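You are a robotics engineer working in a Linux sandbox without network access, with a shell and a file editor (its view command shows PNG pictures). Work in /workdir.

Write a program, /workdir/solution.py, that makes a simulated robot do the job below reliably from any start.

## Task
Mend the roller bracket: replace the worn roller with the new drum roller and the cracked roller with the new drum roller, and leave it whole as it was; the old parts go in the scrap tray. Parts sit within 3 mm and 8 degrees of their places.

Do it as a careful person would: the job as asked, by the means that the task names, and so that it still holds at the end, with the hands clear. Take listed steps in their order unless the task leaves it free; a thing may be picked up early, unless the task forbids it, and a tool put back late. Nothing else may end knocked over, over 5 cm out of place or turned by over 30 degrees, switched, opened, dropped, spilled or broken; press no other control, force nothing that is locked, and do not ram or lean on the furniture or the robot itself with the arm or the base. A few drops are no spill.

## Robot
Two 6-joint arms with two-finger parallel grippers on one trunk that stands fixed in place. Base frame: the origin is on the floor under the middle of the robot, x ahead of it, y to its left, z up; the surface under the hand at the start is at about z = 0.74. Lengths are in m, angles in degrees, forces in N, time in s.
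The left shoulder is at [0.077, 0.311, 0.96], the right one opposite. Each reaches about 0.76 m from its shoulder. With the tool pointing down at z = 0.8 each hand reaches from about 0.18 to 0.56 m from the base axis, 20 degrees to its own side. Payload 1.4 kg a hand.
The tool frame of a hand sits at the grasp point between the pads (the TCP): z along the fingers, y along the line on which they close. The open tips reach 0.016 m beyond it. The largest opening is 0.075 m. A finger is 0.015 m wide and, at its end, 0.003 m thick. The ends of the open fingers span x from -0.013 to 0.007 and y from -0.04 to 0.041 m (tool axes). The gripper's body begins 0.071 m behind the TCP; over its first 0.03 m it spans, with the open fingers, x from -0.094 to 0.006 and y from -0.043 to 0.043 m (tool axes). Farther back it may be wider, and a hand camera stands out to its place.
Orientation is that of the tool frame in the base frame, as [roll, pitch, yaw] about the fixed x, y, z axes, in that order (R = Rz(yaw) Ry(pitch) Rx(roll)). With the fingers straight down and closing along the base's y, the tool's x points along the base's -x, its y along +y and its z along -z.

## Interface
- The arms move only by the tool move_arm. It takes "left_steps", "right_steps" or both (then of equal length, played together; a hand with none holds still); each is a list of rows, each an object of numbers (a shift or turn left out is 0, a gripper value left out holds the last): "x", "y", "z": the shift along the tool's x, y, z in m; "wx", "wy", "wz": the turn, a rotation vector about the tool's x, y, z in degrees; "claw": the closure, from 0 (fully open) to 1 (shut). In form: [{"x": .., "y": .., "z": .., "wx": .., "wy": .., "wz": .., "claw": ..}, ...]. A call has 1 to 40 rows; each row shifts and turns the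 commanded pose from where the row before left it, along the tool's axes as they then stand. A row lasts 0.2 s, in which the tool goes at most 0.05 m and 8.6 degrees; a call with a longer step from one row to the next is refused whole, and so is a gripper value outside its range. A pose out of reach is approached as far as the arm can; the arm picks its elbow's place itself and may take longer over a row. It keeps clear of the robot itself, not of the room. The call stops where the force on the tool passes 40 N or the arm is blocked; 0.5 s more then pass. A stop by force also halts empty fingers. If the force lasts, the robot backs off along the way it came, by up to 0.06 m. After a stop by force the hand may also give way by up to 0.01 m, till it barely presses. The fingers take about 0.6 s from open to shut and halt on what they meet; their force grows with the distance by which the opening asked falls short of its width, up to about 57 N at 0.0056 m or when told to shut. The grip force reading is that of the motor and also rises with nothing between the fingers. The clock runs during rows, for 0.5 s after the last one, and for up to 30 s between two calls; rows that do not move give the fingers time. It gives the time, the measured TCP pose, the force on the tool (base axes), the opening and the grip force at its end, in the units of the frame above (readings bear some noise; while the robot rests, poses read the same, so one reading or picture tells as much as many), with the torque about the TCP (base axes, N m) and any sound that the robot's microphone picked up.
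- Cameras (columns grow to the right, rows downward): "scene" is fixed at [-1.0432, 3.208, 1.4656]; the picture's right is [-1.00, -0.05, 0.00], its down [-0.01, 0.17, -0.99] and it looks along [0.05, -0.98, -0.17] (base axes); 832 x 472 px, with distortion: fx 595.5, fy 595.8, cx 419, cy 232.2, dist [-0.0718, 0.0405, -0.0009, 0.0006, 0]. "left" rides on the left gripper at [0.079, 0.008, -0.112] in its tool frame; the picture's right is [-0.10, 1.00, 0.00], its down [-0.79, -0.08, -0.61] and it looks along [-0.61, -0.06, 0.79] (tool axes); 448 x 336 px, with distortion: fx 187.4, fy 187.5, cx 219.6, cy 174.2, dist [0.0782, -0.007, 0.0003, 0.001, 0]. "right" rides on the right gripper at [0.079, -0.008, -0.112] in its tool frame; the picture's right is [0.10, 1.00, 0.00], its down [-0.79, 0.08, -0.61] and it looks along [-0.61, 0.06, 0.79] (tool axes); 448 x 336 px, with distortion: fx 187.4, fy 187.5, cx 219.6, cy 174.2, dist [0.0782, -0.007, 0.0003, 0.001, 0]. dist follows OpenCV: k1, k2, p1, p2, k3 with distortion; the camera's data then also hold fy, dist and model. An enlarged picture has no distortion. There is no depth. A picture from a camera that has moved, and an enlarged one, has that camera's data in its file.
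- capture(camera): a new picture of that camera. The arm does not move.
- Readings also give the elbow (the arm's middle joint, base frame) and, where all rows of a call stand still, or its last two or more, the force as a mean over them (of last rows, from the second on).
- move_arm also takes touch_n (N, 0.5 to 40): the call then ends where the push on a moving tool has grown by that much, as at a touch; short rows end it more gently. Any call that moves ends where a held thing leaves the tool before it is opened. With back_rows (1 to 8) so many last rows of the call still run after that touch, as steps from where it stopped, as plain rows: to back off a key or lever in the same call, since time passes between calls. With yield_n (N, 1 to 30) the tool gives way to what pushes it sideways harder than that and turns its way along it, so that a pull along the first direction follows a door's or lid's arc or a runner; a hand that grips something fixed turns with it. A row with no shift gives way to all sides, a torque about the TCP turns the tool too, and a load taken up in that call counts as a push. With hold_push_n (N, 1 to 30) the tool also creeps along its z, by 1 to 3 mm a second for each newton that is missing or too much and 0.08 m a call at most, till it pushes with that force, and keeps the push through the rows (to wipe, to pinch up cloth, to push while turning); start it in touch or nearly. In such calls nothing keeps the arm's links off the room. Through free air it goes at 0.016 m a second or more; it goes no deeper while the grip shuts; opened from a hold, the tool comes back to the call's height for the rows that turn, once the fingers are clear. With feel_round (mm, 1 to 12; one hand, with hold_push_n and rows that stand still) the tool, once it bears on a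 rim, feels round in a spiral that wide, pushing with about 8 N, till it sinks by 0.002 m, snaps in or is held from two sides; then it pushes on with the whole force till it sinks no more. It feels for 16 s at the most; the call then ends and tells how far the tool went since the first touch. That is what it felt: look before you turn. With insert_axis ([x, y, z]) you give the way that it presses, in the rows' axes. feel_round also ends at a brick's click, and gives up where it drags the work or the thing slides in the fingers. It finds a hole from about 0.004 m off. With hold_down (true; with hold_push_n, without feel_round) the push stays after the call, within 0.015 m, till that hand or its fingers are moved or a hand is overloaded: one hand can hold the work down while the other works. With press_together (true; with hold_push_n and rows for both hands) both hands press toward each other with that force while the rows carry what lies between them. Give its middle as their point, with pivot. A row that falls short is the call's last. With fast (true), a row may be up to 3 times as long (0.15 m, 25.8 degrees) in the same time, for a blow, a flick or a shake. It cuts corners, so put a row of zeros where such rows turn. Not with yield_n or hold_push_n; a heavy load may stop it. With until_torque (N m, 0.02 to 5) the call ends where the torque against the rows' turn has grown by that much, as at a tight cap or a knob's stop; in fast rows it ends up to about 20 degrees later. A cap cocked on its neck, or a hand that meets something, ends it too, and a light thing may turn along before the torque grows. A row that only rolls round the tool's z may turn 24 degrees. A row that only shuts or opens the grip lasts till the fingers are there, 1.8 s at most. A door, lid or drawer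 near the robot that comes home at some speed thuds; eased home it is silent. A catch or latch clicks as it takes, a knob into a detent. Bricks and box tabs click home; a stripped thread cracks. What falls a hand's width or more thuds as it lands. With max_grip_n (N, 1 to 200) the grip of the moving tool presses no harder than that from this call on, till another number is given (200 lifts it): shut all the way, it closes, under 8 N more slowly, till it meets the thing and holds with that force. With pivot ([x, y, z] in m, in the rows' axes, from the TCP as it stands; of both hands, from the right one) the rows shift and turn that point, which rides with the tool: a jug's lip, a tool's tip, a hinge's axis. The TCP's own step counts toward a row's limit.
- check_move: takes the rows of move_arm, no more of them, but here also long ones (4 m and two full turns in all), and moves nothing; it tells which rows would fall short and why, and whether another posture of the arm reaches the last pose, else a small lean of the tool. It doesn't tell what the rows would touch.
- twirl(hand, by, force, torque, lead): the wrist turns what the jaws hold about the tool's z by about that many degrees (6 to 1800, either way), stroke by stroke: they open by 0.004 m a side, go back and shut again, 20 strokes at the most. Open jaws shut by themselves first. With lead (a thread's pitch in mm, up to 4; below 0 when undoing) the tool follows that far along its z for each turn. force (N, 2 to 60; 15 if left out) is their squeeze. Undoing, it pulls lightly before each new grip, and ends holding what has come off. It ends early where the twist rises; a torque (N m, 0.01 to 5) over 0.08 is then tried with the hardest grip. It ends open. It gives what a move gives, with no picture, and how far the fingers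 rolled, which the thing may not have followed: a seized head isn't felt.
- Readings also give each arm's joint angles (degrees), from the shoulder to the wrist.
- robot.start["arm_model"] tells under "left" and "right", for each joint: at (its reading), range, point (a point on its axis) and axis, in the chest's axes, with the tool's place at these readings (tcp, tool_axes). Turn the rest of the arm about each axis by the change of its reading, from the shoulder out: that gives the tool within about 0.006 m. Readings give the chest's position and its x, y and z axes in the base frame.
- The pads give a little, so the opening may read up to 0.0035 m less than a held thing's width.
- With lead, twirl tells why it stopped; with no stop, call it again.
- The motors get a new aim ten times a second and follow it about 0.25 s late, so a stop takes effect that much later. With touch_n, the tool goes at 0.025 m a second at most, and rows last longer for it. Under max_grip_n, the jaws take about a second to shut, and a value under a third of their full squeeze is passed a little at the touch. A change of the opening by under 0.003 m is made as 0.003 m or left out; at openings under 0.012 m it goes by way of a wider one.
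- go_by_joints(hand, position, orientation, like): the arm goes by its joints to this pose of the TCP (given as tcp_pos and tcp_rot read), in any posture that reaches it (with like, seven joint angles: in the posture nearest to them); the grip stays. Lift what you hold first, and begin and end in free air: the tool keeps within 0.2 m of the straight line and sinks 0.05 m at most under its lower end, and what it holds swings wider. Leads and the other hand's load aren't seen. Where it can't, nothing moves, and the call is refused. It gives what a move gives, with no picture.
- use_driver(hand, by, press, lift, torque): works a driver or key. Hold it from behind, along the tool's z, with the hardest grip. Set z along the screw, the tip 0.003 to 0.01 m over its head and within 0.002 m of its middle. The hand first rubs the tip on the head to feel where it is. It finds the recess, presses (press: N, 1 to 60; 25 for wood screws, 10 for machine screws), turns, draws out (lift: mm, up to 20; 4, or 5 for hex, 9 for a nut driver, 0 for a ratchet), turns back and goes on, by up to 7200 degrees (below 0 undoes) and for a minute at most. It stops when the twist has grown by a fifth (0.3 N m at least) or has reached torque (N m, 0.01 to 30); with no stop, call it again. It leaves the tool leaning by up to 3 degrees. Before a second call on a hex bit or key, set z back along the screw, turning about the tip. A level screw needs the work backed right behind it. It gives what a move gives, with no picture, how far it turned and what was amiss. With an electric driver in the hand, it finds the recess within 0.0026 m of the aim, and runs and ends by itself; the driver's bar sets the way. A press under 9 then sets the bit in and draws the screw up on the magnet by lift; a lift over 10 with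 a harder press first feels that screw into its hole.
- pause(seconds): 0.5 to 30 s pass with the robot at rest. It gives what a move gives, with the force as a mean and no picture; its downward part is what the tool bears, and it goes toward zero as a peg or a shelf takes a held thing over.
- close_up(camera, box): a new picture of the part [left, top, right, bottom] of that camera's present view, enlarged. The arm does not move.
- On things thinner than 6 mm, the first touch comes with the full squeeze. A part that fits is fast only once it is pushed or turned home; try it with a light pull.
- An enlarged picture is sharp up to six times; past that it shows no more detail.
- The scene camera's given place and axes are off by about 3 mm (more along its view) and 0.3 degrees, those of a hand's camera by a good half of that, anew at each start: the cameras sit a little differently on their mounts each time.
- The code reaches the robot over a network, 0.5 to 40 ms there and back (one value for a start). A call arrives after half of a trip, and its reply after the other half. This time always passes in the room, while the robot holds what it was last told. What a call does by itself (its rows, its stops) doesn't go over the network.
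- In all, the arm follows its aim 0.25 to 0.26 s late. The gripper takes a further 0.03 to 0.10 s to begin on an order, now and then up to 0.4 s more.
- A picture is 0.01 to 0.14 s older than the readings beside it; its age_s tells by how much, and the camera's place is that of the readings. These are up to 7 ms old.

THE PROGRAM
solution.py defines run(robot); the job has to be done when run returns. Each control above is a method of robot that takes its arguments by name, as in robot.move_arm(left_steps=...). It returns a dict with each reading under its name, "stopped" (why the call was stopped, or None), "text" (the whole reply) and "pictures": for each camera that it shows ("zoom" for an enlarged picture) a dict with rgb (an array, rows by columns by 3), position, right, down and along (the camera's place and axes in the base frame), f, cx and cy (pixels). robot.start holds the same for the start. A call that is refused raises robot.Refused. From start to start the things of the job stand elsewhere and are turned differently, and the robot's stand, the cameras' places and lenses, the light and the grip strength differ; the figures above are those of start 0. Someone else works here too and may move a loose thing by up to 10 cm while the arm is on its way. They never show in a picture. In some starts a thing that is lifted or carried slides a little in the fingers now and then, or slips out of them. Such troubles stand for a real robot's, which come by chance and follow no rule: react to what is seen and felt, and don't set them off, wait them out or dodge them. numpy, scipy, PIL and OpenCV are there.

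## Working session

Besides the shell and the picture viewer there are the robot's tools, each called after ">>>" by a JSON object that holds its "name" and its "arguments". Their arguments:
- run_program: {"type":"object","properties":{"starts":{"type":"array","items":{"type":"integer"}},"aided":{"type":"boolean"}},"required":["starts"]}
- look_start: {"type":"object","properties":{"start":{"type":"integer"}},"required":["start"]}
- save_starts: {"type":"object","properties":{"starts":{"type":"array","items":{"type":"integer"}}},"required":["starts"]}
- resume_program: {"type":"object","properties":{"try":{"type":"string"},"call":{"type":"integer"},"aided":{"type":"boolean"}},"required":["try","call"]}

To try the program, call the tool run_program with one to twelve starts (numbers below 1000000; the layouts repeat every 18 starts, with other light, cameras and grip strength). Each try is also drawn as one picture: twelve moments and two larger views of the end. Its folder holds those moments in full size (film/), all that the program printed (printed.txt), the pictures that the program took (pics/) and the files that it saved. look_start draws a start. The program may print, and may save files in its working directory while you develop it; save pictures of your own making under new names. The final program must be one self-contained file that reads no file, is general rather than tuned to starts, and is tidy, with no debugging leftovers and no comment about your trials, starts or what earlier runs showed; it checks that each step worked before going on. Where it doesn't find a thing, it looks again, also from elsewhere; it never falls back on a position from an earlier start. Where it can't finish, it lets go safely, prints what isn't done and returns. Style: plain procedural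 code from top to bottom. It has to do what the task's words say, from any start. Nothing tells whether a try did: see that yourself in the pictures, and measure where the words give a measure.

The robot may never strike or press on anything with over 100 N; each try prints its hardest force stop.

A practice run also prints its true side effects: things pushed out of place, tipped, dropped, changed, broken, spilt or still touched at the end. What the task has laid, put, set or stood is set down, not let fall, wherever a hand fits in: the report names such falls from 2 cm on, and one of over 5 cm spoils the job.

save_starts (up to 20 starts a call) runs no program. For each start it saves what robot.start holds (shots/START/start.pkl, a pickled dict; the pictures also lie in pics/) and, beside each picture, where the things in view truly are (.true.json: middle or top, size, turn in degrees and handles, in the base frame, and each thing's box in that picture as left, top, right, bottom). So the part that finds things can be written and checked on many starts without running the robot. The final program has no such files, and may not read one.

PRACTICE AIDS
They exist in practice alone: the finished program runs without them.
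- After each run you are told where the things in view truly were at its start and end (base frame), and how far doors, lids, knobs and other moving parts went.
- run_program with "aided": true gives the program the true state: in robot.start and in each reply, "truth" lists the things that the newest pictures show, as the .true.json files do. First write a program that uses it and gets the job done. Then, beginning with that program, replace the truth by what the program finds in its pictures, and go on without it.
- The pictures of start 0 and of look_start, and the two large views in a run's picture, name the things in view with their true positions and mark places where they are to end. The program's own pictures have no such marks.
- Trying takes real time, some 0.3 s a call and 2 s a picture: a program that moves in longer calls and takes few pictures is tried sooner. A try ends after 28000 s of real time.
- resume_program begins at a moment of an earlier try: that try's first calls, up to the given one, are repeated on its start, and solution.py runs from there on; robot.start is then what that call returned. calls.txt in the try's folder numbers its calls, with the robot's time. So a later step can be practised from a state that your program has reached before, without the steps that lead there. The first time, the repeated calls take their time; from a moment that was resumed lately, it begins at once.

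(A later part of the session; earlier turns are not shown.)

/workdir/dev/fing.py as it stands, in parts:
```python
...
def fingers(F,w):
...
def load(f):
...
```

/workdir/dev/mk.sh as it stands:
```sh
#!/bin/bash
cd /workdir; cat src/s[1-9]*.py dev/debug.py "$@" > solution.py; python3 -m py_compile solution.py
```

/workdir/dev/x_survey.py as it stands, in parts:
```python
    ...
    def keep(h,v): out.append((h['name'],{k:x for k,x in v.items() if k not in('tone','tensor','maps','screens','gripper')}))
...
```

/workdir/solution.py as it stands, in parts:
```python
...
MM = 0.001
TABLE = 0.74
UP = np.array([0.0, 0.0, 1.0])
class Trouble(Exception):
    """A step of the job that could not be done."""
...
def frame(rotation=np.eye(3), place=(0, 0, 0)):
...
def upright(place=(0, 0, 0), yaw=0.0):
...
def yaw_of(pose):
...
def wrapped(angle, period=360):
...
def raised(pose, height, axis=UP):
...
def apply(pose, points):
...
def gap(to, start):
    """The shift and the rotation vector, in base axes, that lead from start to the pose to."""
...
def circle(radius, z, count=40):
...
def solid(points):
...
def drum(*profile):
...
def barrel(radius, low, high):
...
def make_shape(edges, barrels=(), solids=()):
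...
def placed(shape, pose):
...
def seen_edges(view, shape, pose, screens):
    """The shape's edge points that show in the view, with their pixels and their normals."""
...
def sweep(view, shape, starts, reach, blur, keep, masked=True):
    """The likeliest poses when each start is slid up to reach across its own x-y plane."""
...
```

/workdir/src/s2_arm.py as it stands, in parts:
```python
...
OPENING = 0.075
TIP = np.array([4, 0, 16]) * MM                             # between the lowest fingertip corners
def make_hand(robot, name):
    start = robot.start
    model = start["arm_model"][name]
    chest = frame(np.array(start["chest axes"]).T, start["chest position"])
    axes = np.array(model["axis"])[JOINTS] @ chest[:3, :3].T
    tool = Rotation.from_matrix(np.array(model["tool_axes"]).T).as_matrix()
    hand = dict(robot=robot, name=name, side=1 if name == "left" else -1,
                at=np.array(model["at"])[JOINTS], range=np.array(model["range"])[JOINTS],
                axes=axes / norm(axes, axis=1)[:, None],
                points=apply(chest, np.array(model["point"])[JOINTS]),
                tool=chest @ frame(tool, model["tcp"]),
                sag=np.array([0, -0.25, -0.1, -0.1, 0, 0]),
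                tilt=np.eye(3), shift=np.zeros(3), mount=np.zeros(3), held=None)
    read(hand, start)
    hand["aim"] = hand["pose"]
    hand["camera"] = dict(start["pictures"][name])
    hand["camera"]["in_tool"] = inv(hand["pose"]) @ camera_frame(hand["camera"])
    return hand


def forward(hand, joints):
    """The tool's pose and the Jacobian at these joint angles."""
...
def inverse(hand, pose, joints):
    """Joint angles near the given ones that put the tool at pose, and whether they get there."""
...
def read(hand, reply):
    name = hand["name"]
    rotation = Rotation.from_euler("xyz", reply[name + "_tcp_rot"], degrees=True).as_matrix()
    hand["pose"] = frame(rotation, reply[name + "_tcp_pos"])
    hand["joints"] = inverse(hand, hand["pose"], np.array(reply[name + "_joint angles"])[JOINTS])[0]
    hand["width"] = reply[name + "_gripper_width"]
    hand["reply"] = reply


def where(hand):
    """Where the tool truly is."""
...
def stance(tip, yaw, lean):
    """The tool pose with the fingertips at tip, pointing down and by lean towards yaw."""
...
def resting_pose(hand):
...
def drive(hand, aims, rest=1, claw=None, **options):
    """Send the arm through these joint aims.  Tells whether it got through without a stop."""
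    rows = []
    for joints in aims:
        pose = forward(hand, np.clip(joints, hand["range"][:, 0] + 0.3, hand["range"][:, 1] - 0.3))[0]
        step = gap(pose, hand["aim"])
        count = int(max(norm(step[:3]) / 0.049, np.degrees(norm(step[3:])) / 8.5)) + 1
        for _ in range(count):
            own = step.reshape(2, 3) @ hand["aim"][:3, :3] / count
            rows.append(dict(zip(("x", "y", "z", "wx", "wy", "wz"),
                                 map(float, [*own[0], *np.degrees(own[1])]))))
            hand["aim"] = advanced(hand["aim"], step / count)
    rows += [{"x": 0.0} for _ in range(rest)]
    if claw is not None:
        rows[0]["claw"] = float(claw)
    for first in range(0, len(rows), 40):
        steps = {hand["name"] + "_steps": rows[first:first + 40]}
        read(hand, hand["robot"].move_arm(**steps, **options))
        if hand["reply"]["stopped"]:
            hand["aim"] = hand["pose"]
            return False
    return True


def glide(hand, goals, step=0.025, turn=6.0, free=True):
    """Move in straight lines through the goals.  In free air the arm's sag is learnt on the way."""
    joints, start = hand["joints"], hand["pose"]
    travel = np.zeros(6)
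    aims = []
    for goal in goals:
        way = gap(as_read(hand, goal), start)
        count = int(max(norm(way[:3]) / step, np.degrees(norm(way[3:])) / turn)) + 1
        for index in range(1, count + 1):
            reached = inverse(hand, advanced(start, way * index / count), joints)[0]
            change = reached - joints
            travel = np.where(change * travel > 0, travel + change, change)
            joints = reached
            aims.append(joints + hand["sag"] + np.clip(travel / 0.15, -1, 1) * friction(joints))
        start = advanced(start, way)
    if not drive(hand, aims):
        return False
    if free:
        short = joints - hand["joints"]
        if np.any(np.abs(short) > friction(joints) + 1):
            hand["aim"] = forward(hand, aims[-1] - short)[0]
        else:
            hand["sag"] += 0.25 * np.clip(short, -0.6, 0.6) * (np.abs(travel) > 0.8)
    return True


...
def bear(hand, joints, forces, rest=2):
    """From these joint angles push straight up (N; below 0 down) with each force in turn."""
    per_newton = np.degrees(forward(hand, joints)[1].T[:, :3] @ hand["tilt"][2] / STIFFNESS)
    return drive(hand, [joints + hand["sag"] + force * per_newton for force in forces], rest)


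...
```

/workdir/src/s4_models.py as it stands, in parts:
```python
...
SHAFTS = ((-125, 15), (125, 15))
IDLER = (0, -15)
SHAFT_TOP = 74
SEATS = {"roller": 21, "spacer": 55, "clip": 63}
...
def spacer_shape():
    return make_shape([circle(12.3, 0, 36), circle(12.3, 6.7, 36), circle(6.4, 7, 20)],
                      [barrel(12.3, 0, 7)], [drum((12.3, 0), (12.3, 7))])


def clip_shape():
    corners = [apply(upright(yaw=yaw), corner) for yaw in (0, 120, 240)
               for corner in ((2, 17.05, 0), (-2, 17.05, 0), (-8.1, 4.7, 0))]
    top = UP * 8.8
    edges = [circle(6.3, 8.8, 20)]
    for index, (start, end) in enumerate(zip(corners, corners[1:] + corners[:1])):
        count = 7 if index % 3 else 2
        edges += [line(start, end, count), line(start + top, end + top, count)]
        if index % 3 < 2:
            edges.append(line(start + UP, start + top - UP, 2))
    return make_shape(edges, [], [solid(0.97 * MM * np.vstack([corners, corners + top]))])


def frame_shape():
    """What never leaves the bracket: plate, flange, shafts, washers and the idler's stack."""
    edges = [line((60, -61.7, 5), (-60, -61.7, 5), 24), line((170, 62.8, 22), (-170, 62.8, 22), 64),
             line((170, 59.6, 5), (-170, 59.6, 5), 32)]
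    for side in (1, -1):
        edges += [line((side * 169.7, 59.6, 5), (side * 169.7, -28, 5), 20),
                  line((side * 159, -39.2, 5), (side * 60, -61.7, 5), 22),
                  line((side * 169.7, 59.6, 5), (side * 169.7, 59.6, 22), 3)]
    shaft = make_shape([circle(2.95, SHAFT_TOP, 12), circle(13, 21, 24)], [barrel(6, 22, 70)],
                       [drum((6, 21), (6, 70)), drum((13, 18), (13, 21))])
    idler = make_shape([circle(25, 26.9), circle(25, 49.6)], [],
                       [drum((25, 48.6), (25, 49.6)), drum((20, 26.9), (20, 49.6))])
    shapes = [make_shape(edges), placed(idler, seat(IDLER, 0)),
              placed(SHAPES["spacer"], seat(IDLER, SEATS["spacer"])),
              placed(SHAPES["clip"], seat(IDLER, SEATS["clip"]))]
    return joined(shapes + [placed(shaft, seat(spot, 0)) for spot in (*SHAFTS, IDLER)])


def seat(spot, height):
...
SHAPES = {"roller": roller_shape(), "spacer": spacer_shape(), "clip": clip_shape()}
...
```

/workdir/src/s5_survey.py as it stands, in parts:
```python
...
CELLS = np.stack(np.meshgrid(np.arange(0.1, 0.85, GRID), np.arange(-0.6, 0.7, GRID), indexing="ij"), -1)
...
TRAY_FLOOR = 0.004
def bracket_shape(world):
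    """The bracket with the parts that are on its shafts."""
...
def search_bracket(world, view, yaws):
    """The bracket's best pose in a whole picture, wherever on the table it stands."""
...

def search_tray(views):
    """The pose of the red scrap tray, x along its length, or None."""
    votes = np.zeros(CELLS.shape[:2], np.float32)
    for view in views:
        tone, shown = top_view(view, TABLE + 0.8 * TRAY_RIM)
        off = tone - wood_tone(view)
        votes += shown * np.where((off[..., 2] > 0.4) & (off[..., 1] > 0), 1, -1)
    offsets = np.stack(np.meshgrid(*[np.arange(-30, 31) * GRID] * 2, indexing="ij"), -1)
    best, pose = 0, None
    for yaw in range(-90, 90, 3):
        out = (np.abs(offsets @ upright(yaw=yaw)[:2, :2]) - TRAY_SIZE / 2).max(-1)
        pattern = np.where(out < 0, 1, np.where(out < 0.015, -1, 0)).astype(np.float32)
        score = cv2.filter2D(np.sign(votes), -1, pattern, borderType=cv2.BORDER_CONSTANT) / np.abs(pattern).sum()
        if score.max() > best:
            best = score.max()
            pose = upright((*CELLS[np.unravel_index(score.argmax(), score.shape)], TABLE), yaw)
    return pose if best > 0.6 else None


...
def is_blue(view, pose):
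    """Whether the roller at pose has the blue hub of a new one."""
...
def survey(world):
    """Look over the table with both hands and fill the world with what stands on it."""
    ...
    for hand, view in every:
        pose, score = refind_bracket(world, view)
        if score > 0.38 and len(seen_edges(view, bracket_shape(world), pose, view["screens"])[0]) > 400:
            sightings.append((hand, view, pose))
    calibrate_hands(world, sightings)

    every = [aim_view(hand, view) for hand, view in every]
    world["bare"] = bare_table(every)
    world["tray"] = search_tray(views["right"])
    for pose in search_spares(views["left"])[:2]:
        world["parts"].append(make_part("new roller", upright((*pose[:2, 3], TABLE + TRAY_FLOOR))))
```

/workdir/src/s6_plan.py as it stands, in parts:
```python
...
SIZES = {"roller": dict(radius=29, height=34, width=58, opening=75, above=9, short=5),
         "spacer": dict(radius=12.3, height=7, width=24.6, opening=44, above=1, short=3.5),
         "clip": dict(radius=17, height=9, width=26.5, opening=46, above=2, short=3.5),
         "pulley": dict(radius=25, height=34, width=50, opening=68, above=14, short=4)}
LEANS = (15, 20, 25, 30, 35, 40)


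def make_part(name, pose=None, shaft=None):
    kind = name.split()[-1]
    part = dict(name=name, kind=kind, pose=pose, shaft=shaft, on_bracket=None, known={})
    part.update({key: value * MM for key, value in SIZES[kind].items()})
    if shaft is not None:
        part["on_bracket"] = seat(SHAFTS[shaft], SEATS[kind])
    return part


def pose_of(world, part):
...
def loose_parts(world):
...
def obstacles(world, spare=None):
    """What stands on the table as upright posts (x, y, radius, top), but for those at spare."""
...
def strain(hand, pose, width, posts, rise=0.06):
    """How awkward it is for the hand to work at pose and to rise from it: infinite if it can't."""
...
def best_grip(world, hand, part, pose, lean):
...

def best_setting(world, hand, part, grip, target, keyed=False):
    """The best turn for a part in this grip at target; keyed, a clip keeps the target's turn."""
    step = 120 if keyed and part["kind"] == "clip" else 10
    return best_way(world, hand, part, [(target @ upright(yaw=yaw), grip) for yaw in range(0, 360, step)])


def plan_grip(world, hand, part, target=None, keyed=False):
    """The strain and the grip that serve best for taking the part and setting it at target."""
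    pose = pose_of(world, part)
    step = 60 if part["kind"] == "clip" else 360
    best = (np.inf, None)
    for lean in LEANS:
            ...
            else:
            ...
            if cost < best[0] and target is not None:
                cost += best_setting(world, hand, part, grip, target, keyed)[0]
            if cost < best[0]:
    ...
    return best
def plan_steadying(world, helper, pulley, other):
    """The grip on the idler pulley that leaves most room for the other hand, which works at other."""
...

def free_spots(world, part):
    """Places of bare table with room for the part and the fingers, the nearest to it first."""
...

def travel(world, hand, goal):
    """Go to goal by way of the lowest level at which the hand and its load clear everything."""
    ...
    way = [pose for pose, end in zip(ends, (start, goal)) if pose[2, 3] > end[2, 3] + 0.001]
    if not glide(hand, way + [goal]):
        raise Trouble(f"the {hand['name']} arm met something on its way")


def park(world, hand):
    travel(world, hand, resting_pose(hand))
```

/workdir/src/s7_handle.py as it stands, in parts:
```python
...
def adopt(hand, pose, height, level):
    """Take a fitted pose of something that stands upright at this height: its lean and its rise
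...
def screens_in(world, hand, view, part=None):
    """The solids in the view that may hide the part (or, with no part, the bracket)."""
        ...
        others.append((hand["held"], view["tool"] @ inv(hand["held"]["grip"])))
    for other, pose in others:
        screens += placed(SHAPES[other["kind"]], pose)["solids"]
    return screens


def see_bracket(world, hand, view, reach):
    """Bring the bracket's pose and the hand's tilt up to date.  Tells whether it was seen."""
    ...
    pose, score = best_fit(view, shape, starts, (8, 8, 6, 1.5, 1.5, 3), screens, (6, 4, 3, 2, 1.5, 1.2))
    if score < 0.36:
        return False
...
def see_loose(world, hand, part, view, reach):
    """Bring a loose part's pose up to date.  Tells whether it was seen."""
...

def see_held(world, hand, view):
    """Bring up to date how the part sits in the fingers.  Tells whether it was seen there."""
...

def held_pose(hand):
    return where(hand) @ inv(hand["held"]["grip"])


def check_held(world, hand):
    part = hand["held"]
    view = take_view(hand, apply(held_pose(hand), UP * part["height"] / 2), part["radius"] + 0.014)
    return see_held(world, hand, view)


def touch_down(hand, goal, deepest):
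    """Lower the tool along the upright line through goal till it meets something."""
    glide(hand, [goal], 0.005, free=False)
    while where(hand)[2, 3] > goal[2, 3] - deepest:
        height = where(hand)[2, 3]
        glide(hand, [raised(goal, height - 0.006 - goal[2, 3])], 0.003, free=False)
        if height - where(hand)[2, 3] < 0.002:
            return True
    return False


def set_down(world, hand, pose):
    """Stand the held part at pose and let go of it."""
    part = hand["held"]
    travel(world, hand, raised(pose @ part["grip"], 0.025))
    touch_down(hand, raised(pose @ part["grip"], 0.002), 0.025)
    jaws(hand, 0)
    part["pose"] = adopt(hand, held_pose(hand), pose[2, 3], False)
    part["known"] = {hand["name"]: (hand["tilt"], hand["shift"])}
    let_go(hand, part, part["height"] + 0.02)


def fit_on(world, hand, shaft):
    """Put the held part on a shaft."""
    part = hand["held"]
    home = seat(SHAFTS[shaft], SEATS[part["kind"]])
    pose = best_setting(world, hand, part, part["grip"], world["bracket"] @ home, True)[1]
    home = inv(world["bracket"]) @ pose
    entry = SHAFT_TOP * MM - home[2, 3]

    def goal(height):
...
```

View /tmp/m1.png

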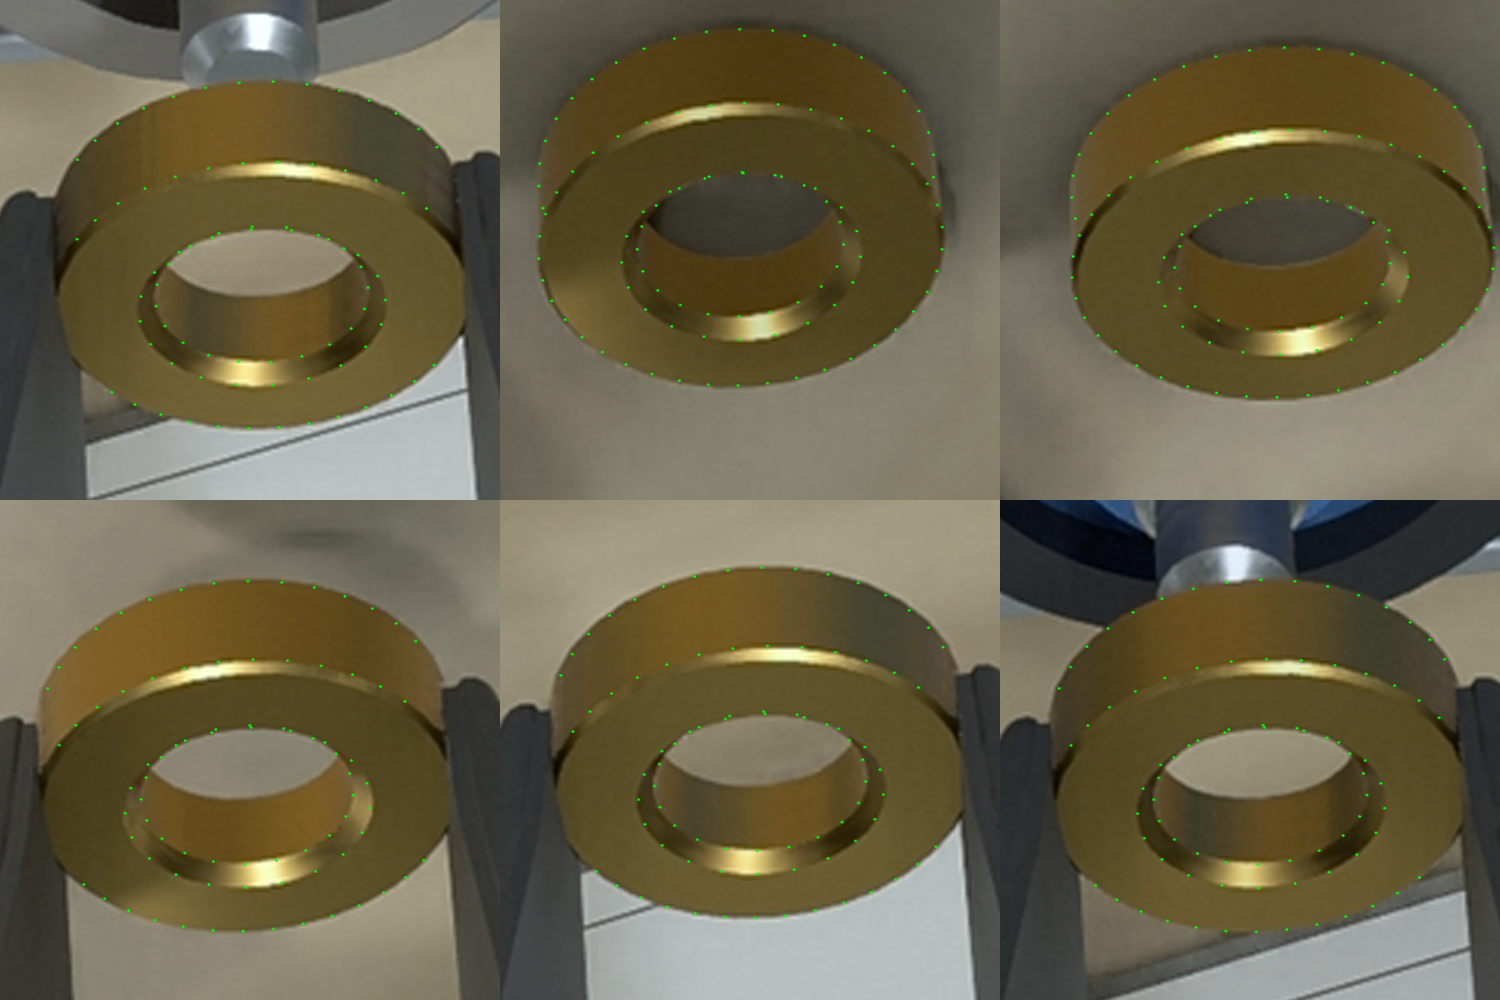

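```bash
cd /workdir; cp -r src dev/src_v1; python3 - <<'E'
import re
def sub(f,a,b):
    s=open(f).read(); assert s.count(a)==1,(f,a,s.count(a)); open(f,'w').write(s.replace(a,b))
f='src/s4_models.py'
sub(f,'''    return make_shape([circle(12.3, 0, 36), circle(12.3, 6.7, 36), circle(6.4, 7, 20)],
                      [barrel(12.3, 0, 7)], [drum((12.3, 0), (12.3, 7))])''',
'''    edges = [circle(12.5, 0.45, 36), circle(12.5, 6.6, 36), circle(7.4, 7, 20), circle(6.4, 6, 20)]
    return make_shape(edges, [barrel(12.5, 0.5, 6.5)], [drum((12.5, 0), (12.5, 5.5))])''')
sub(f,'''((2, 17.05, 0), (-2, 17.05, 0), (-8.1, 4.7, 0))]
    top = UP * 8.8
    edges = [circle(6.3, 8.8, 20)]''','''((2, 17.1, 0), (-2, 17.1, 0), (-8.02, 4.63, 0))]
    top = UP * 8.42
    edges = [circle(5.7, 8.42, 16), circle(4.8, 7.75, 16)]''')
sub(f,'count = 7 if index % 3 else 2','count = 9 if index % 3 else 3')
sub(f,'start + top - UP, 2))','start + top - UP, 3))')
sub(f,'solid(0.97 * MM * np.vstack([corners, corners + top]))','solid(np.vstack([corners, corners + top]) * [0.96, 0.96, 0.8] * MM)')
sub(f,'''    shaft = make_shape([circle(2.95, SHAFT_TOP, 12), circle(13, 21, 24)], [barrel(6, 22, 70)],
                       [drum((6, 21), (6, 70)), drum((13, 18), (13, 21))])''',
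'''    shaft = make_shape([circle(2.65, SHAFT_TOP, 12), circle(13, 21, 24)],
                       [barrel(5.9, 22, 60), barrel(4.2, 63, 72)],
                       [drum((5.9, 21), (5.9, 61)), drum((4.2, 61), (4.2, 72)), drum((13, 18), (13, 21))])''')
f='src/s2_arm.py'
sub(f,'''mount=np.zeros(3), held=None)''','''mount=np.zeros(3), held=None, heard="")''')
sub(f,'''    hand["reply"] = reply
''','''    hand["heard"] += str(reply.get("heard", ""))
    hand["reply"] = reply
''')
sub(f,'''    if claw is not None:
        rows[0]["claw"]''','''    if claw is not None:
        rows[0]["claw"]''')
sub(f,'''    if not drive(hand, aims):
        return False
''','''    if not drive(hand, aims):
        raise Trouble(f"the {hand['name']} arm was stopped")
''')
sub(f,'''(np.abs(travel) > 0.8)
    return True
''','''(np.abs(travel) > 0.8)
''')
sub(f,'''    return drive(hand, [joints + hand["sag"] + force * per_newton for force in forces], rest)
''','''    drive(hand, [joints + hand["sag"] + force * per_newton for force in forces], rest)
''')
open(f,'a').write('''def touch_down(hand, goal, deepest):
    """Lower the tool along the upright line through goal till it meets something."""
    glide(hand, [goal], 0.003, free=False)
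    while where(hand)[2, 3] > goal[2, 3] - deepest:
        height = where(hand)[2, 3]
        glide(hand, [raised(goal, height - 0.006 - goal[2, 3])], 0.003, free=False)
        if height - where(hand)[2, 3] < 0.002:
            return True
    return False


def feel_for_hole(hand):
    """Feel round till the held part sinks over its shaft.  Ending on a stop resets the aim."""
    down = [float(part) for part in -where(hand)[2, :3]]
    if drive(hand, [], rest=5, hold_push_n=8, feel_round=4, insert_axis=down):
        hand["aim"] = hand["pose"]
        drive(hand, [inverse(hand, raised(hand["pose"], -0.03), hand["joints"])[0]], touch_n=3)


''')
f='src/s5_survey.py'
sub(f,'''def search_tray(views):
    """The pose of the red scrap tray, x along its length, or None."""''','''def search_tray(views, least):
    """The pose of the red scrap tray, x along its length, if that share of it shows; else None."""''')
sub(f,'return pose if best > 0.6 else None','return pose if best > least else None')
sub(f,'search_tray(views["right"])','search_tray(views["right"], 0.5)')
f='src/s6_plan.py'
sub(f,'"spacer": dict(radius=12.3,','"spacer": dict(radius=12.5,')
sub(f,'''    if not glide(hand, way + [goal]):
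        raise Trouble(f"the {hand['name']} arm met something on its way")


def park(world, hand):
    travel(world, hand, resting_pose(hand))''','''    glide(hand, way + [goal])


def park(world, hand):
    if norm(gap(resting_pose(hand), where(hand))[:3]) > 0.04:
        travel(world, hand, resting_pose(hand))''')
s=open(f).read()
a=s.index('def free_spots'); b=s.index('def travel')
s=s[:a]+'''def ease(world, hand, part, pose):
    """The least strain with which the hand can take the part at pose."""
    return min(best_grip(world, hand, part, pose, lean)[0] + ((lean - 20) / 9) ** 2 for lean in LEANS[1::2])


def other_hand(world, hand):
    return next(other for other in world["hands"].values() if other is not hand)


def plan_route(world, part, target):
    """The hand that takes the part, its grip, and whether it has to pass the part on to the other."""
    hands = list(world["hands"].values())
    if part["kind"] == "clip" and part["on_bracket"] is not None:
        aside = (pose_of(world, part) - world["bracket"] @ seat(IDLER, 0))[1, 3]
        hands = [hand for hand in hands if hand["side"] * aside >= 0]
    routes = [(*plan_grip(world, hand, part, target), hand, False) for hand in hands]
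    if target is not None and min(route[0] for route in routes) > RELAY:
        for hand in hands:
            cost, grip = plan_grip(world, hand, part)
            if grip is not None:
                cost += RELAY + ease(world, other_hand(world, hand), part, target)
                routes.append((cost, grip, hand, True))
    cost, grip, hand, relay = min(routes, key=lambda route: route[0])
    if cost == np.inf:
        raise Trouble(f"the {part['name']} or its place is out of reach")
    return hand, grip, relay


def best_spot(world, hand, spots, costs, then=None):
    """The best pose for the held part among these spots, for this hand and for the hand then."""
    part = hand["held"]
    best = (np.inf, None)
    for index in np.argsort(costs)[:120]:
        if costs[index] < best[0]:
            target = upright(spots[index])
            cost, pose, _ = best_setting(world, hand, part, part["grip"], target)
            if then is not None and cost + costs[index] < best[0]:
                cost += ease(world, then, part, target)
            if cost + costs[index] < best[0]:
                best = (cost + costs[index], pose)
    if best[1] is None:
        raise Trouble(f"there is no free place for the {part['name']}")
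    return best[1]


def room_at(world, spots):
    posts = obstacles(world)
    return (norm(spots[:, None, :2] - posts[:, :2], axis=2) - posts[:, 2]).min(1)


def spot_on_table(world, hand, then=None):
    """Where on bare table the hand best lays its part, for itself or for the hand then."""
    part = hand["held"]
    spots = CELLS[::4, ::4][world["bare"][::4, ::4] > part["radius"] + 0.02]
    spots = spots[room_at(world, spots) > part["opening"] / 2 + 0.022]
    costs = norm(spots - where(hand)[:2, 3], axis=1) / 0.1
    if then is not None:
        costs += sum(np.maximum(norm(spots - each["points"][0, :2], axis=1) - 0.48, 0) / 0.03
                     for each in (hand, then))
    return best_spot(world, hand, np.column_stack([spots, np.full(len(spots), TABLE)]), costs, then)


def spot_in_tray(world, hand):
    """Where in the scrap tray the hand best lays its roller: the first one at the far end."""
    along = np.arange(-55, 56, 10)
    spots = apply(world["tray"], [(x * MM, y * MM, TRAY_FLOOR) for x in along for y in (-15, 0, 15)])
    room = room_at(world, spots)
    reach = norm(spots[:, :2] - hand["points"][0, :2], axis=1)
    costs = np.maximum(0.065 - room, 0) / 0.006
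    if not any(part["scrapped"] for part in world["parts"]):
        costs += (np.maximum(np.median(reach) + 0.035 - reach, 0) / 0.012) ** 2
    return best_spot(world, hand, spots[room > 0.039], costs[room > 0.039])


'''+s[b:]
s=s.replace('LEANS = (15, 20, 25, 30, 35, 40)','LEANS = (15, 20, 25, 30, 35, 40)\nRELAY = 8       # the strain that is worth passing a part from hand to hand')
s=s.replace('on_bracket=None, known={})\n    part.update({key','on_bracket=None, scrapped=False, known={})\n    part.update({key')
s=s.replace('''def best_setting(world, hand, part, grip, target, keyed=False):
    """The best turn for a part in this grip at target; keyed, a clip keeps the target's turn."""
    step = 120 if keyed and part["kind"] == "clip" else 10''','''def best_setting(world, hand, part, grip, target):
    """The best turn for a part in this grip at target.  On a shaft a clip keeps the target's turn."""
    step = 120 if part["kind"] == "clip" and target[2, 3] > TABLE + 0.01 else 10''')
s=s.replace('def plan_grip(world, hand, part, target=None, keyed=False):','def plan_grip(world, hand, part, target=None):').replace('grip, target, keyed)[0]','grip, target)[0]')
open(f,'w').write(s)

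f='src/s7_handle.py'
s=open(f).read()
a=s.index('def see_held'); 
head=s[:a]
head=head.replace('''    for other, pose in others:
        screens += placed(SHAPES[other["kind"]], pose)["solids"]
''','''    for other, pose in others:
        screens += placed(SHAPES[other["kind"]], pose)["solids"]
    if part is not None:
        screens += placed(bracket_shape(world), world["bracket"])["solids"]
''').replace('if score < 0.36:','if score < 0.45:')
open(f,'w').write(head+'''def held_pose(hand):
    return where(hand) @ inv(hand["held"]["grip"])


def see_held(hand):
    """Bring up to date how the part sits in the fingers.  Tells whether it was seen there."""
    part = hand["held"]
    if hand["width"] < 0.6 * part["width"]:
        return False
    prior = held_pose(hand)
    view = take_view(hand, apply(prior, UP * part["height"] / 2), part["radius"] + 0.014)
    ahead = np.cross(view["tool"][:3, 1], prior[:3, 2])
    ahead /= norm(ahead)
    own = frame(np.column_stack([ahead, np.cross(prior[:3, 2], ahead), prior[:3, 2]]), prior[:3, 3])
    shape = placed(SHAPES[part["kind"]], inv(own) @ prior)
    starts = [own @ frame(place=(x * MM, 0, z * MM)) for x, z in ((0, 0), (3, 0), (-3, 0), (0, -3), (0, 3))]
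    pose, score = best_fit(view, shape, starts, (3, 1, 2, 1, 4, 3 if part["kind"] == "clip" else 0.1),
                           view["screens"], (5, 3, 2, 1.5, 1.2))
    if score < 0.42:
        return False
    part["grip"] = inv(pose @ inv(own) @ prior) @ view["tool"]
    return True


def see_tray(world, hand):
    """Bring the pose of the scrap tray and of what lies in it up to date."""
    pose, old = search_tray([take_view(hand)], 0.25), world["tray"]
    if pose is None:
        raise Trouble("the scrap tray was not seen")
    pose = upright(pose[:3, 3], yaw_of(old) + wrapped(yaw_of(pose) - yaw_of(old), 180))
    for part in world["parts"]:
        if part["scrapped"]:
            part["pose"] = pose @ inv(old) @ part["pose"]
    world["tray"] = pose


def shows_on_shaft(world, hand, part, view):
    """Whether the view shows the part where it belongs on its shaft."""
    shape, pose = SHAPES[part["kind"]], pose_of(world, part)
    found, score = fit(view, shape, pose, pose, (1, 1, 2, 1, 1, 5), screens_in(world, hand, view), (3, 2, 1.5, 1.2))
    return score > 0.42 and norm(gap(found, pose)[:3]) < 0.003


def look(world, hand, part, reach):
    """Look closely at a part where it is believed to be."""
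    pose = pose_of(world, part)
    if part["on_bracket"] is not None:
        view = take_view(hand, np.array([*pose[:2, 3], TABLE + 0.035]), 0.075)
        seen = see_bracket(world, hand, view, reach)
    else:
        view = take_view(hand, apply(pose, UP * part["height"] / 2), part["radius"] + reach + 0.008)
        seen = see_loose(world, hand, part, view, reach)
    if not seen:
        raise Trouble(f"the {part['name']} is not where it was")
    return view


def lookouts(world, centre):
    """Hands and their poses for looking at the table about centre, the most telling first."""
    found = []
    for hand in world["hands"].values():
        for x, y in ((0, 0), (-0.1, 0), (0.1, 0), (0, 0.13), (0, -0.13)):
            tip = np.array([max(centre[0] + x, 0.32), centre[1] + y, TABLE + 0.2])
            reach = tip[:2] - hand["points"][0, :2]
            tip[:2] -= reach * max(0, 1 - 0.44 / norm(reach))
            pose = stance(tip, np.degrees(np.arctan2(reach[1], reach[0])), 8)
            if strain(hand, pose, OPENING, obstacles(world), 0.01) < np.inf:
                found.append((np.hypot(x, y) + 0.3 * norm(reach), hand, pose))
    return [entry[1:] for entry in sorted(found, key=lambda entry: entry[0])[:6]]


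def search_part(world, hand, part):
    """Scan the table under the hand for a loose part, piece by piece.  Gives its pose or None."""
    shape, clip = SHAPES[part["kind"]], part["kind"] == "clip"
    others = [other for other in loose_parts(world) if other is not part]
    best = (0.5, None)
    for x in (-0.075, 0.01, 0.095):
        for y in (-0.1, 0, 0.1):
            centre = np.array([*where(hand)[:2, 3] + (x, y), TABLE + TRAY_FLOOR / 2])
            view = take_view(hand, centre, 0.06 + part["radius"])
            starts = [upright(centre, yaw) for yaw in (range(0, 120, 15) if clip else (0,))]
            pose, score = best_fit(view, shape, sweep(view, shape, starts, 0.06, 5, 4),
                                   (8, 8, 6, 1, 1, 10 if clip else 0.1), screens_in(world, hand, view, part))
            if score > best[0] and all(norm(gap(pose, other["pose"])[:2]) > other["radius"] for other in others):
                if part["kind"] != "roller" or is_blue(view, pose) == part["name"].startswith("new"):
                    best = (score, upright((*pose[:2, 3], TABLE), yaw_of(pose)))
    return best[1]


def relocate_bracket(world, hand):
    """Find the bracket in a whole picture, should someone have moved it.  Tells if it was seen."""
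    view = take_view(hand)
    pose, score = search_bracket(world, view, yaw_of(world["bracket"]) + np.arange(-40, 41, 8))
    if score > 0.42:
        world["bracket"] = adopt(hand, pose, TABLE, True)
    return score > 0.42


def find(world, part):
    """Look for a part that is not where it was believed to be, from one place after another."""
    for hand, pose in lookouts(world, pose_of(world, part)[:3, 3]):
        park(world, other_hand(world, hand))
        travel(world, hand, pose)
        if relocate_bracket(world, hand) and part["shaft"] is not None:
            before = part["on_bracket"]
            if before is None:
                part["on_bracket"] = seat(SHAFTS[part["shaft"]], SEATS[part["kind"]])
            view = take_view(hand, np.array([*pose_of(world, part)[:2, 3], TABLE + 0.035]), 0.075)
            if see_bracket(world, hand, view, 0.02) and shows_on_shaft(world, hand, part, view):
                part.update(pose=None, known={})
                return
            part["on_bracket"] = before
        pose = search_part(world, hand, part)
        if pose is not None:
            part.update(pose=pose, on_bracket=None, known={})
            return
    raise Trouble(f"the {part['name']} was not found")


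# ------------------------------------------------------------------------------------ handling

def over_shaft(part):
    """How far a part has to rise to be clear of its shaft."""
    return 0 if part["on_bracket"] is None else SHAFT_TOP * MM - part["on_bracket"][2, 3]


def grasp(world, hand, part, grip):
    """Close the fingers on a part, looking at it afresh on the way."""
    def goal(height):
        return raised(pose_of(world, part) @ grip, height)

    over = max(part["height"], over_shaft(part)) - part["above"]
    jaws(hand, part["opening"])
    hand["tilt"], hand["shift"] = part["known"].get(hand["name"], (hand["tilt"], hand["shift"]))
    travel(world, hand, goal(over + 0.035))
    look(world, hand, part, 0.03)
    glide(hand, [goal(over + 0.02), goal(over + 0.008)], 0.008)
    look(world, hand, part, 0.008)
    settle(hand, goal(over + 0.008), (0.002, 0.004))
    glide(hand, [goal(-0.0005)], 0.005, free=False)
    look(world, hand, part, 0.005)
    settle(hand, goal(0), (0.0016, 0.0014), tries=5)
    part["grip"] = inv(pose_of(world, part)) @ where(hand)
    jaws(hand, 0)
    if abs(hand["width"] - part["width"] + 0.001) > 0.0035:
        raise Trouble(f"the fingers missed the {part['name']}")


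def take_up(hand, part):
    part.update(pose=None, on_bracket=None, known={})
    hand["held"] = part


def check_held(hand):
    if not see_held(hand):
        raise Trouble(f"the {hand['held']['name']} is not in the fingers as it should be")


def let_go(hand, part, rise):
    jaws(hand, part["opening"])
    hand["held"] = None
    glide(hand, [raised(where(hand), rise)], 0.01)


def lift(world, hand, part, grip):
    """Take a part and draw it straight up, clear of its shaft if it is on one."""
    grasp(world, hand, part, grip)
    rise = over_shaft(part) + 0.018
    take_up(hand, part)
    glide(hand, [raised(where(hand), rise)], 0.005, free=False)


def pull_off(world, hand, clip, grip):
    """Pull a clip off its shaft while the other hand holds the bracket down by the idler pulley."""
    helper, pulley = other_hand(world, hand), make_part("idler pulley")
    pulley["on_bracket"] = seat(IDLER, SEATS["roller"])
    grasp(world, helper, pulley, plan_steadying(world, helper, pulley, pose_of(world, clip) @ grip))
    steady = helper["joints"]
    bear(helper, steady, np.linspace(0, -32, 9)[1:])
    try:
        grasp(world, hand, clip, grip)
        joints, start = hand["joints"], where(hand)
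        for force in range(8, 45, 3):
            bear(hand, joints, [force - 1.5, force], rest=1)
            if where(hand)[2, 3] - start[2, 3] > 0.018 + 0.00045 * force:
                break
        else:
            bear(hand, joints, np.linspace(force, 0, 7))
            raise Trouble("the clip did not come off")
        take_up(hand, clip)
        glide(hand, [raised(start, where(hand)[2, 3] - start[2, 3])])
    finally:
        bear(helper, steady, np.linspace(-32, 0, 7)[1:])
        let_go(helper, pulley, 0.07)
        park(world, helper)


def set_down(world, hand, pose):
    """Stand the held part at pose, let go of it and see that it stands there."""
    part = hand["held"]
    travel(world, hand, raised(pose @ part["grip"], 0.025))
    check_held(hand)
    if not touch_down(hand, raised(pose @ part["grip"], 0.002), 0.03):
        raise Trouble(f"nothing was felt under the {part['name']}")
    jaws(hand, 0)
    part["pose"] = adopt(hand, held_pose(hand), pose[2, 3], False)
    let_go(hand, part, part["height"] + 0.02)
    look(world, hand, part, 0.008)
    part["known"] = {hand["name"]: (hand["tilt"], hand["shift"])}


def scrap(world, hand):
    """Stand the held roller in the scrap tray."""
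    part = hand["held"]
    travel(world, hand, raised(spot_in_tray(world, hand) @ part["grip"], 0.07))
    see_tray(world, hand)
    set_down(world, hand, spot_in_tray(world, hand))
    part["scrapped"] = True


def fit_on(world, hand, shaft):
    """Put the held part on a shaft, down to its seat, and press it home if it is a clip."""
    part = hand["held"]
    part["shaft"] = shaft
    pose = best_setting(world, hand, part, part["grip"], world["bracket"] @ seat(SHAFTS[shaft], SEATS[part["kind"]]))[1]
    if pose is None:
        raise Trouble(f"the shaft is out of reach with the {part['name']}")
    home = inv(world["bracket"]) @ pose
    entry = SHAFT_TOP * MM - home[2, 3]

    def goal(height):
        return raised(world["bracket"] @ home, height) @ part["grip"]

    def see(reach):
        check_held(hand)
        view = take_view(hand, apply(world["bracket"] @ home, UP * (entry - 0.02)), 0.08)
        if not see_bracket(world, hand, view, reach):
            raise Trouble("the bracket is not where it was")

    def seated():
        jaws(hand, 0)
        return "snap" in hand["heard"] or held_pose(hand)[2, 3] - TABLE - home[2, 3] < 0.003 + 0.1 * entry

    travel(world, hand, goal(entry + 0.028))
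    see(0.03)
    glide(hand, [goal(entry + 0.016), goal(entry + 0.006)], 0.005)
    see(0.008)
    settle(hand, goal(entry + 0.005), (0.0007, 0.003), inv(part["grip"])[:3, 3])
    hand["heard"] = ""
    touch_down(hand, goal(entry - 0.006), entry + 0.004)
    for _ in range(2):
        if not seated():
            feel_for_hole(hand)
            touch_down(hand, where(hand), entry)
    if not seated():
        raise Trouble(f"the {part['name']} did not go down the shaft")
    if part["kind"] == "clip":
        joints, force = hand["joints"], 2
        while "snap" not in hand["heard"] and force < 38:
            force += 4
            bear(hand, joints, [2 - force, -force])
        bear(hand, joints, np.linspace(-force, 0, 6))
    part["on_bracket"] = home
    let_go(hand, part, entry + 0.02)
    if not shows_on_shaft(world, hand, part, look(world, hand, part, 0.008)):
        raise Trouble(f"the {part['name']} does not show on its seat")


''')
open('src/s8_job.py','w').write('''# ------------------------------------------------------------------------------------ the job

def holder(world, part):
    return next((hand for hand in world["hands"].values() if hand["held"] is part), None)


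def recover(world, part):
    """After a mishap: get the hands clear, keep the part if it is still held, or else find it."""
    for hand in world["hands"].values():
        if hand["held"] is part and (part["on_bracket"] is not None or hand["width"] < 0.6 * part["width"]):
            part["pose"] = upright((*held_pose(hand)[:2, 3], TABLE))
            hand["held"] = None
        if hand["held"] is None:
            jaws(hand, max(part["opening"], hand["width"]))
        if where(hand)[2, 3] < TABLE + 0.11:
            glide(hand, [raised(where(hand), TABLE + 0.12 - where(hand)[2, 3])], 0.008, free=False)
    if holder(world, part) is None:
        find(world, part)
    else:
        relocate_bracket(world, holder(world, part))


def advance(world, part, to):
    """Take the part one stage towards its place.  Tells whether it has got there."""
    target = None
    if to == "tray":
        target = raised(world["tray"], TRAY_FLOOR)
    elif to != "aside":
        target = world["bracket"] @ seat(SHAFTS[to], SEATS[part["kind"]])
    hand, relay = holder(world, part), False
    if hand is None:
        hand, grip, relay = plan_route(world, part, target)
        park(world, other_hand(world, hand))
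        (pull_off if part["kind"] == "clip" and part["on_bracket"] is not None else lift)(world, hand, part, grip)
        check_held(hand)
    elif target is not None:
        relay = best_setting(world, hand, part, part["grip"], target)[1] is None
    if relay or to == "aside":
        set_down(world, hand, spot_on_table(world, hand, other_hand(world, hand) if relay else None))
    elif to == "tray":
        scrap(world, hand)
    else:
        fit_on(world, hand, to)
    return not relay


def bring(world, part, to):
    """Bring a part "aside" on the table, to the scrap "tray" or onto the shaft of that number."""
    upset = False
    for _ in range(8):
        try:
            if upset:
                recover(world, part)
                upset = False
            if advance(world, part, to):
                return
        except Trouble as trouble:
            print(f"Trying again: {trouble}.")
            upset = True
    raise Trouble(f"the {part['name']} could not be brought to its place")


def replace_roller(world, shaft):
    clip, spacer, old = (part for part in world["parts"] if part["shaft"] == shaft)
    spares = [part for part in world["parts"] if part["shaft"] is None]
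    new = min(spares, key=lambda part: part["pose"][0, 3])
    for part, to in ((clip, "aside"), (spacer, "aside"), (old, "tray"), (new, shaft), (spacer, shaft), (clip, shaft)):
        bring(world, part, to)


def stand_clear(world):
    """Lay down whatever is still held and take both hands away."""
    for hand in world["hands"].values():
        if hand["held"] is not None:
            set_down(world, hand, spot_on_table(world, hand))
        park(world, hand)


def run(robot):
    world = dict(hands={name: make_hand(robot, name) for name in ("left", "right")},
                 bracket=None, tray=None, bare=None, parts=[])
    olds = ["worn roller", "cracked roller"]
    for shaft, old in enumerate(olds):
        world["parts"] += [make_part(name, shaft=shaft) for name in ("clip", "spacer", old)]
    try:
        survey(world)
        for shaft in range(len(SHAFTS)):
            replace_roller(world, shaft)
            olds.pop(0)
    except Trouble as trouble:
        print(f"Not done: replacing the {' and the '.join(olds)}, because {trouble}.")
    stand_clear(world)
''')
E
cat > dev/debug.py <<'E'

import pickle,time,sys
np.set_printoptions(suppress=True,precision=1,linewidth=200)
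DBG=dict(n=0,calls=0,t0=time.time(),robot=None)
class Counted:
    def __init__(s,r): s.r=r; s.start=r.start; s.Refused=r.Refused
    def __getattr__(s,k):
        f=getattr(s.r,k)
        def g(*a,**kw):
            DBG['calls']+=1; r=f(*a,**kw)
            if 'truth' in r: DBG['truth']=r['truth']
            return r
        return g
def overlay(v,items,screens,sc=1.5):
    im=cv2.resize(v['rgb'],None,fx=sc,fy=sc,interpolation=cv2.INTER_CUBIC)
    im=(255*(im/255.)**0.8).astype(np.uint8)
    for (sh,T),col in zip(items,[(0,255,0),(255,0,255)]):
        _,uv,n=seen_edges(v,sh,T,screens)
        for u in uv: cv2.circle(im,tuple(np.round(((u+0.5)*sc-0.5)*8).astype(int)),6,col,-1,cv2.LINE_AA,3)
    return im
def slim(v): return {k:x for k,x in v.items() if k not in('tone','tensor','maps','im')}
_take_view=take_view
def take_view(hand,*a,**k):
    v=_take_view(hand,*a,**k); v['n']=DBG['calls']; return v
_best_fit=best_fit
def best_fit(view,shape,starts,leeway,screens,*a):
    pose,score=_best_fit(view,shape,starts,leeway,screens,*a)
    who=sys._getframe(1).f_code.co_name
    if pose is not None and who.startswith(('see_','search_')):
        e=gap(pose,starts[0]); k=len(seen_edges(view,shape,pose,screens)[0]); who=who.replace('see_','')
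        print(f"    v{view['n']} {who} {score:.2f}/{k} d={e[:3]*1000} r={np.degrees(e[3:])}")
        cv2.imwrite(f"v{view['n']:03d}_{who}.jpg",overlay(view,[(shape,pose)],screens)[...,::-1])
        pickle.dump(dict(view=slim(view),shape=shape,starts=starts,pose=pose,leeway=leeway,screens=screens,truth=DBG.get('truth')),open(f"v{view['n']:03d}_{who}.pkl",'wb'))
    return pose,score
_fit=fit
def fit(view,shape,pose,*a):
    p,s=_fit(view,shape,pose,*a)
    if sys._getframe(1).f_code.co_name=='shows_on_shaft': print(f"    v{view['n']} onshaft {s:.2f} d={gap(p,pose)[:3]*1000} r={np.degrees(gap(p,pose)[3:])}")
    return p,s
_read=read
def read(hand,reply):
    _read(hand,reply)
    odd=[l for l in reply['text'].split('\n') if l and not l.startswith(('left','right','chest','time'))]
    if odd and DBG['calls']>0: print('    !!',DBG['calls'],hand['name'],[o[:130] for o in odd],reply.get('heard'))
_glide=glide
def glide(hand,goals,*a,**k):
    _glide(hand,goals,*a,**k); e=gap(where(hand),goals[-1])
    print(f"  {DBG['calls']} {hand['name'][0]} glide {apply(goals[-1],TIP)*1000} e={e[:3]*1000} r={np.degrees(norm(e[3:])):.1f} F={np.array(hand['reply'][hand['name']+'_wrist_force'])}")
_settle=settle
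def settle(hand,goal,within,point=TIP,**k):
    n=DBG['calls']; e0=apply(where(hand),point)-apply(goal,point); ok=_settle(hand,goal,within,point,**k)
    if DBG['calls']>n: print(f"  {DBG['calls']} {hand['name'][0]} settle {DBG['calls']-n} {e0*1000} -> {(apply(where(hand),point)-apply(goal,point))*1000} r={np.degrees(gap(where(hand),goal)[3:])} {ok}")
    return ok
_jaws=jaws
def jaws(hand,opening,*a,**k):
    p=where(hand); _jaws(hand,opening,*a,**k)
    print(f"  {DBG['calls']} {hand['name'][0]} jaws {opening*1000:.0f} -> {hand['width']*1000:.1f} moved={gap(where(hand),p)[:3]*1000}"+(f" z={(held_pose(hand)[2,3]-TABLE)*1000:.1f}" if hand['held'] else ''))
_bear=bear
def bear(hand,joints,forces,*a,**k):
    p=forward(hand,joints)[0]; _bear(hand,joints,forces,*a,**k); e=gap(hand['pose'],p); r=hand['reply']
    F=lambda n:np.array(r.get(n+'_mean force',r[n+'_wrist_force']))
    print(f"  {DBG['calls']} {hand['name'][0]} bear {forces[-1]:.0f} d={e[:3]*1000} L={F('left')} R={F('right')} w={hand['width']*1000:.1f}")
def save_state(world,tag):
    H=world['hands']; keep={n:(h['robot'],h['reply']) for n,h in H.items()}
    for h in H.values(): h['robot']=None; h['reply']={k:v for k,v in h['reply'].items() if k!='pictures'}
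    pickle.dump((world,tag),open(f"state{DBG['calls']:03d}.pkl",'wb'))
    for n,h in H.items(): h['robot'],h['reply']=keep[n]
def load_state(robot,path):
    world,tag=pickle.load(open(path,'rb')); robot=Counted(robot); DBG['calls']=int(path[-7:-4])
    for h in world['hands'].values(): h['robot']=robot
    return world,tag
def traced(name):
    f=globals()[name]
    def g(world,part,*a):
        idx=[p is part for p in world['parts']].index(True)
        print('#',name,part['name'],*a,'call',DBG['calls'],'real',round(time.time()-DBG['t0']),'cpu',round(time.process_time())); save_state(world,(name,idx,*a))
        return f(world,part,*a)
    globals()[name]=g
for _n in('advance','recover'): traced(_n)
_plan_route=plan_route
def plan_route(world,part,target):
    h,g,r=_plan_route(world,part,target); print('  route',h['name'],'relay' if r else '','lean',round(np.degrees(np.arccos(-g[2,2])))); return h,g,r
_see_tray=see_tray
def see_tray(world,hand):
    o=world['tray']; _see_tray(world,hand); t=world['tray']; print('    tray',t[:2,3]*1000,round(yaw_of(t)),'was',o[:2,3]*1000,round(yaw_of(o)))
_run=run
def run(robot):
    _run(Counted(robot)); print('\n'*60+'calls',DBG['calls'],'real',round(time.time()-DBG['t0']))
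E
dev/mk.sh; python3 -m pyflakes solution.py 2>&1 | head; sed -i 's/s\[1-7\]/s[1-9]/' dev/lib.py
```

```text
python3.13: No module named pyflakes
```

```bash
cd /workdir; python3 - <<'E'
f='src/s8_job.py'; s=open(f).read()
s=s.replace('''    target = None
    if to == "tray":''','''    if to == part["shaft"] and part["on_bracket"] is not None and part["kind"] != "clip":
        return True
    target = None
    if to == "tray":''')
open(f,'w').write(s)
E
dev/mk.sh
```

```text
(no output)
```

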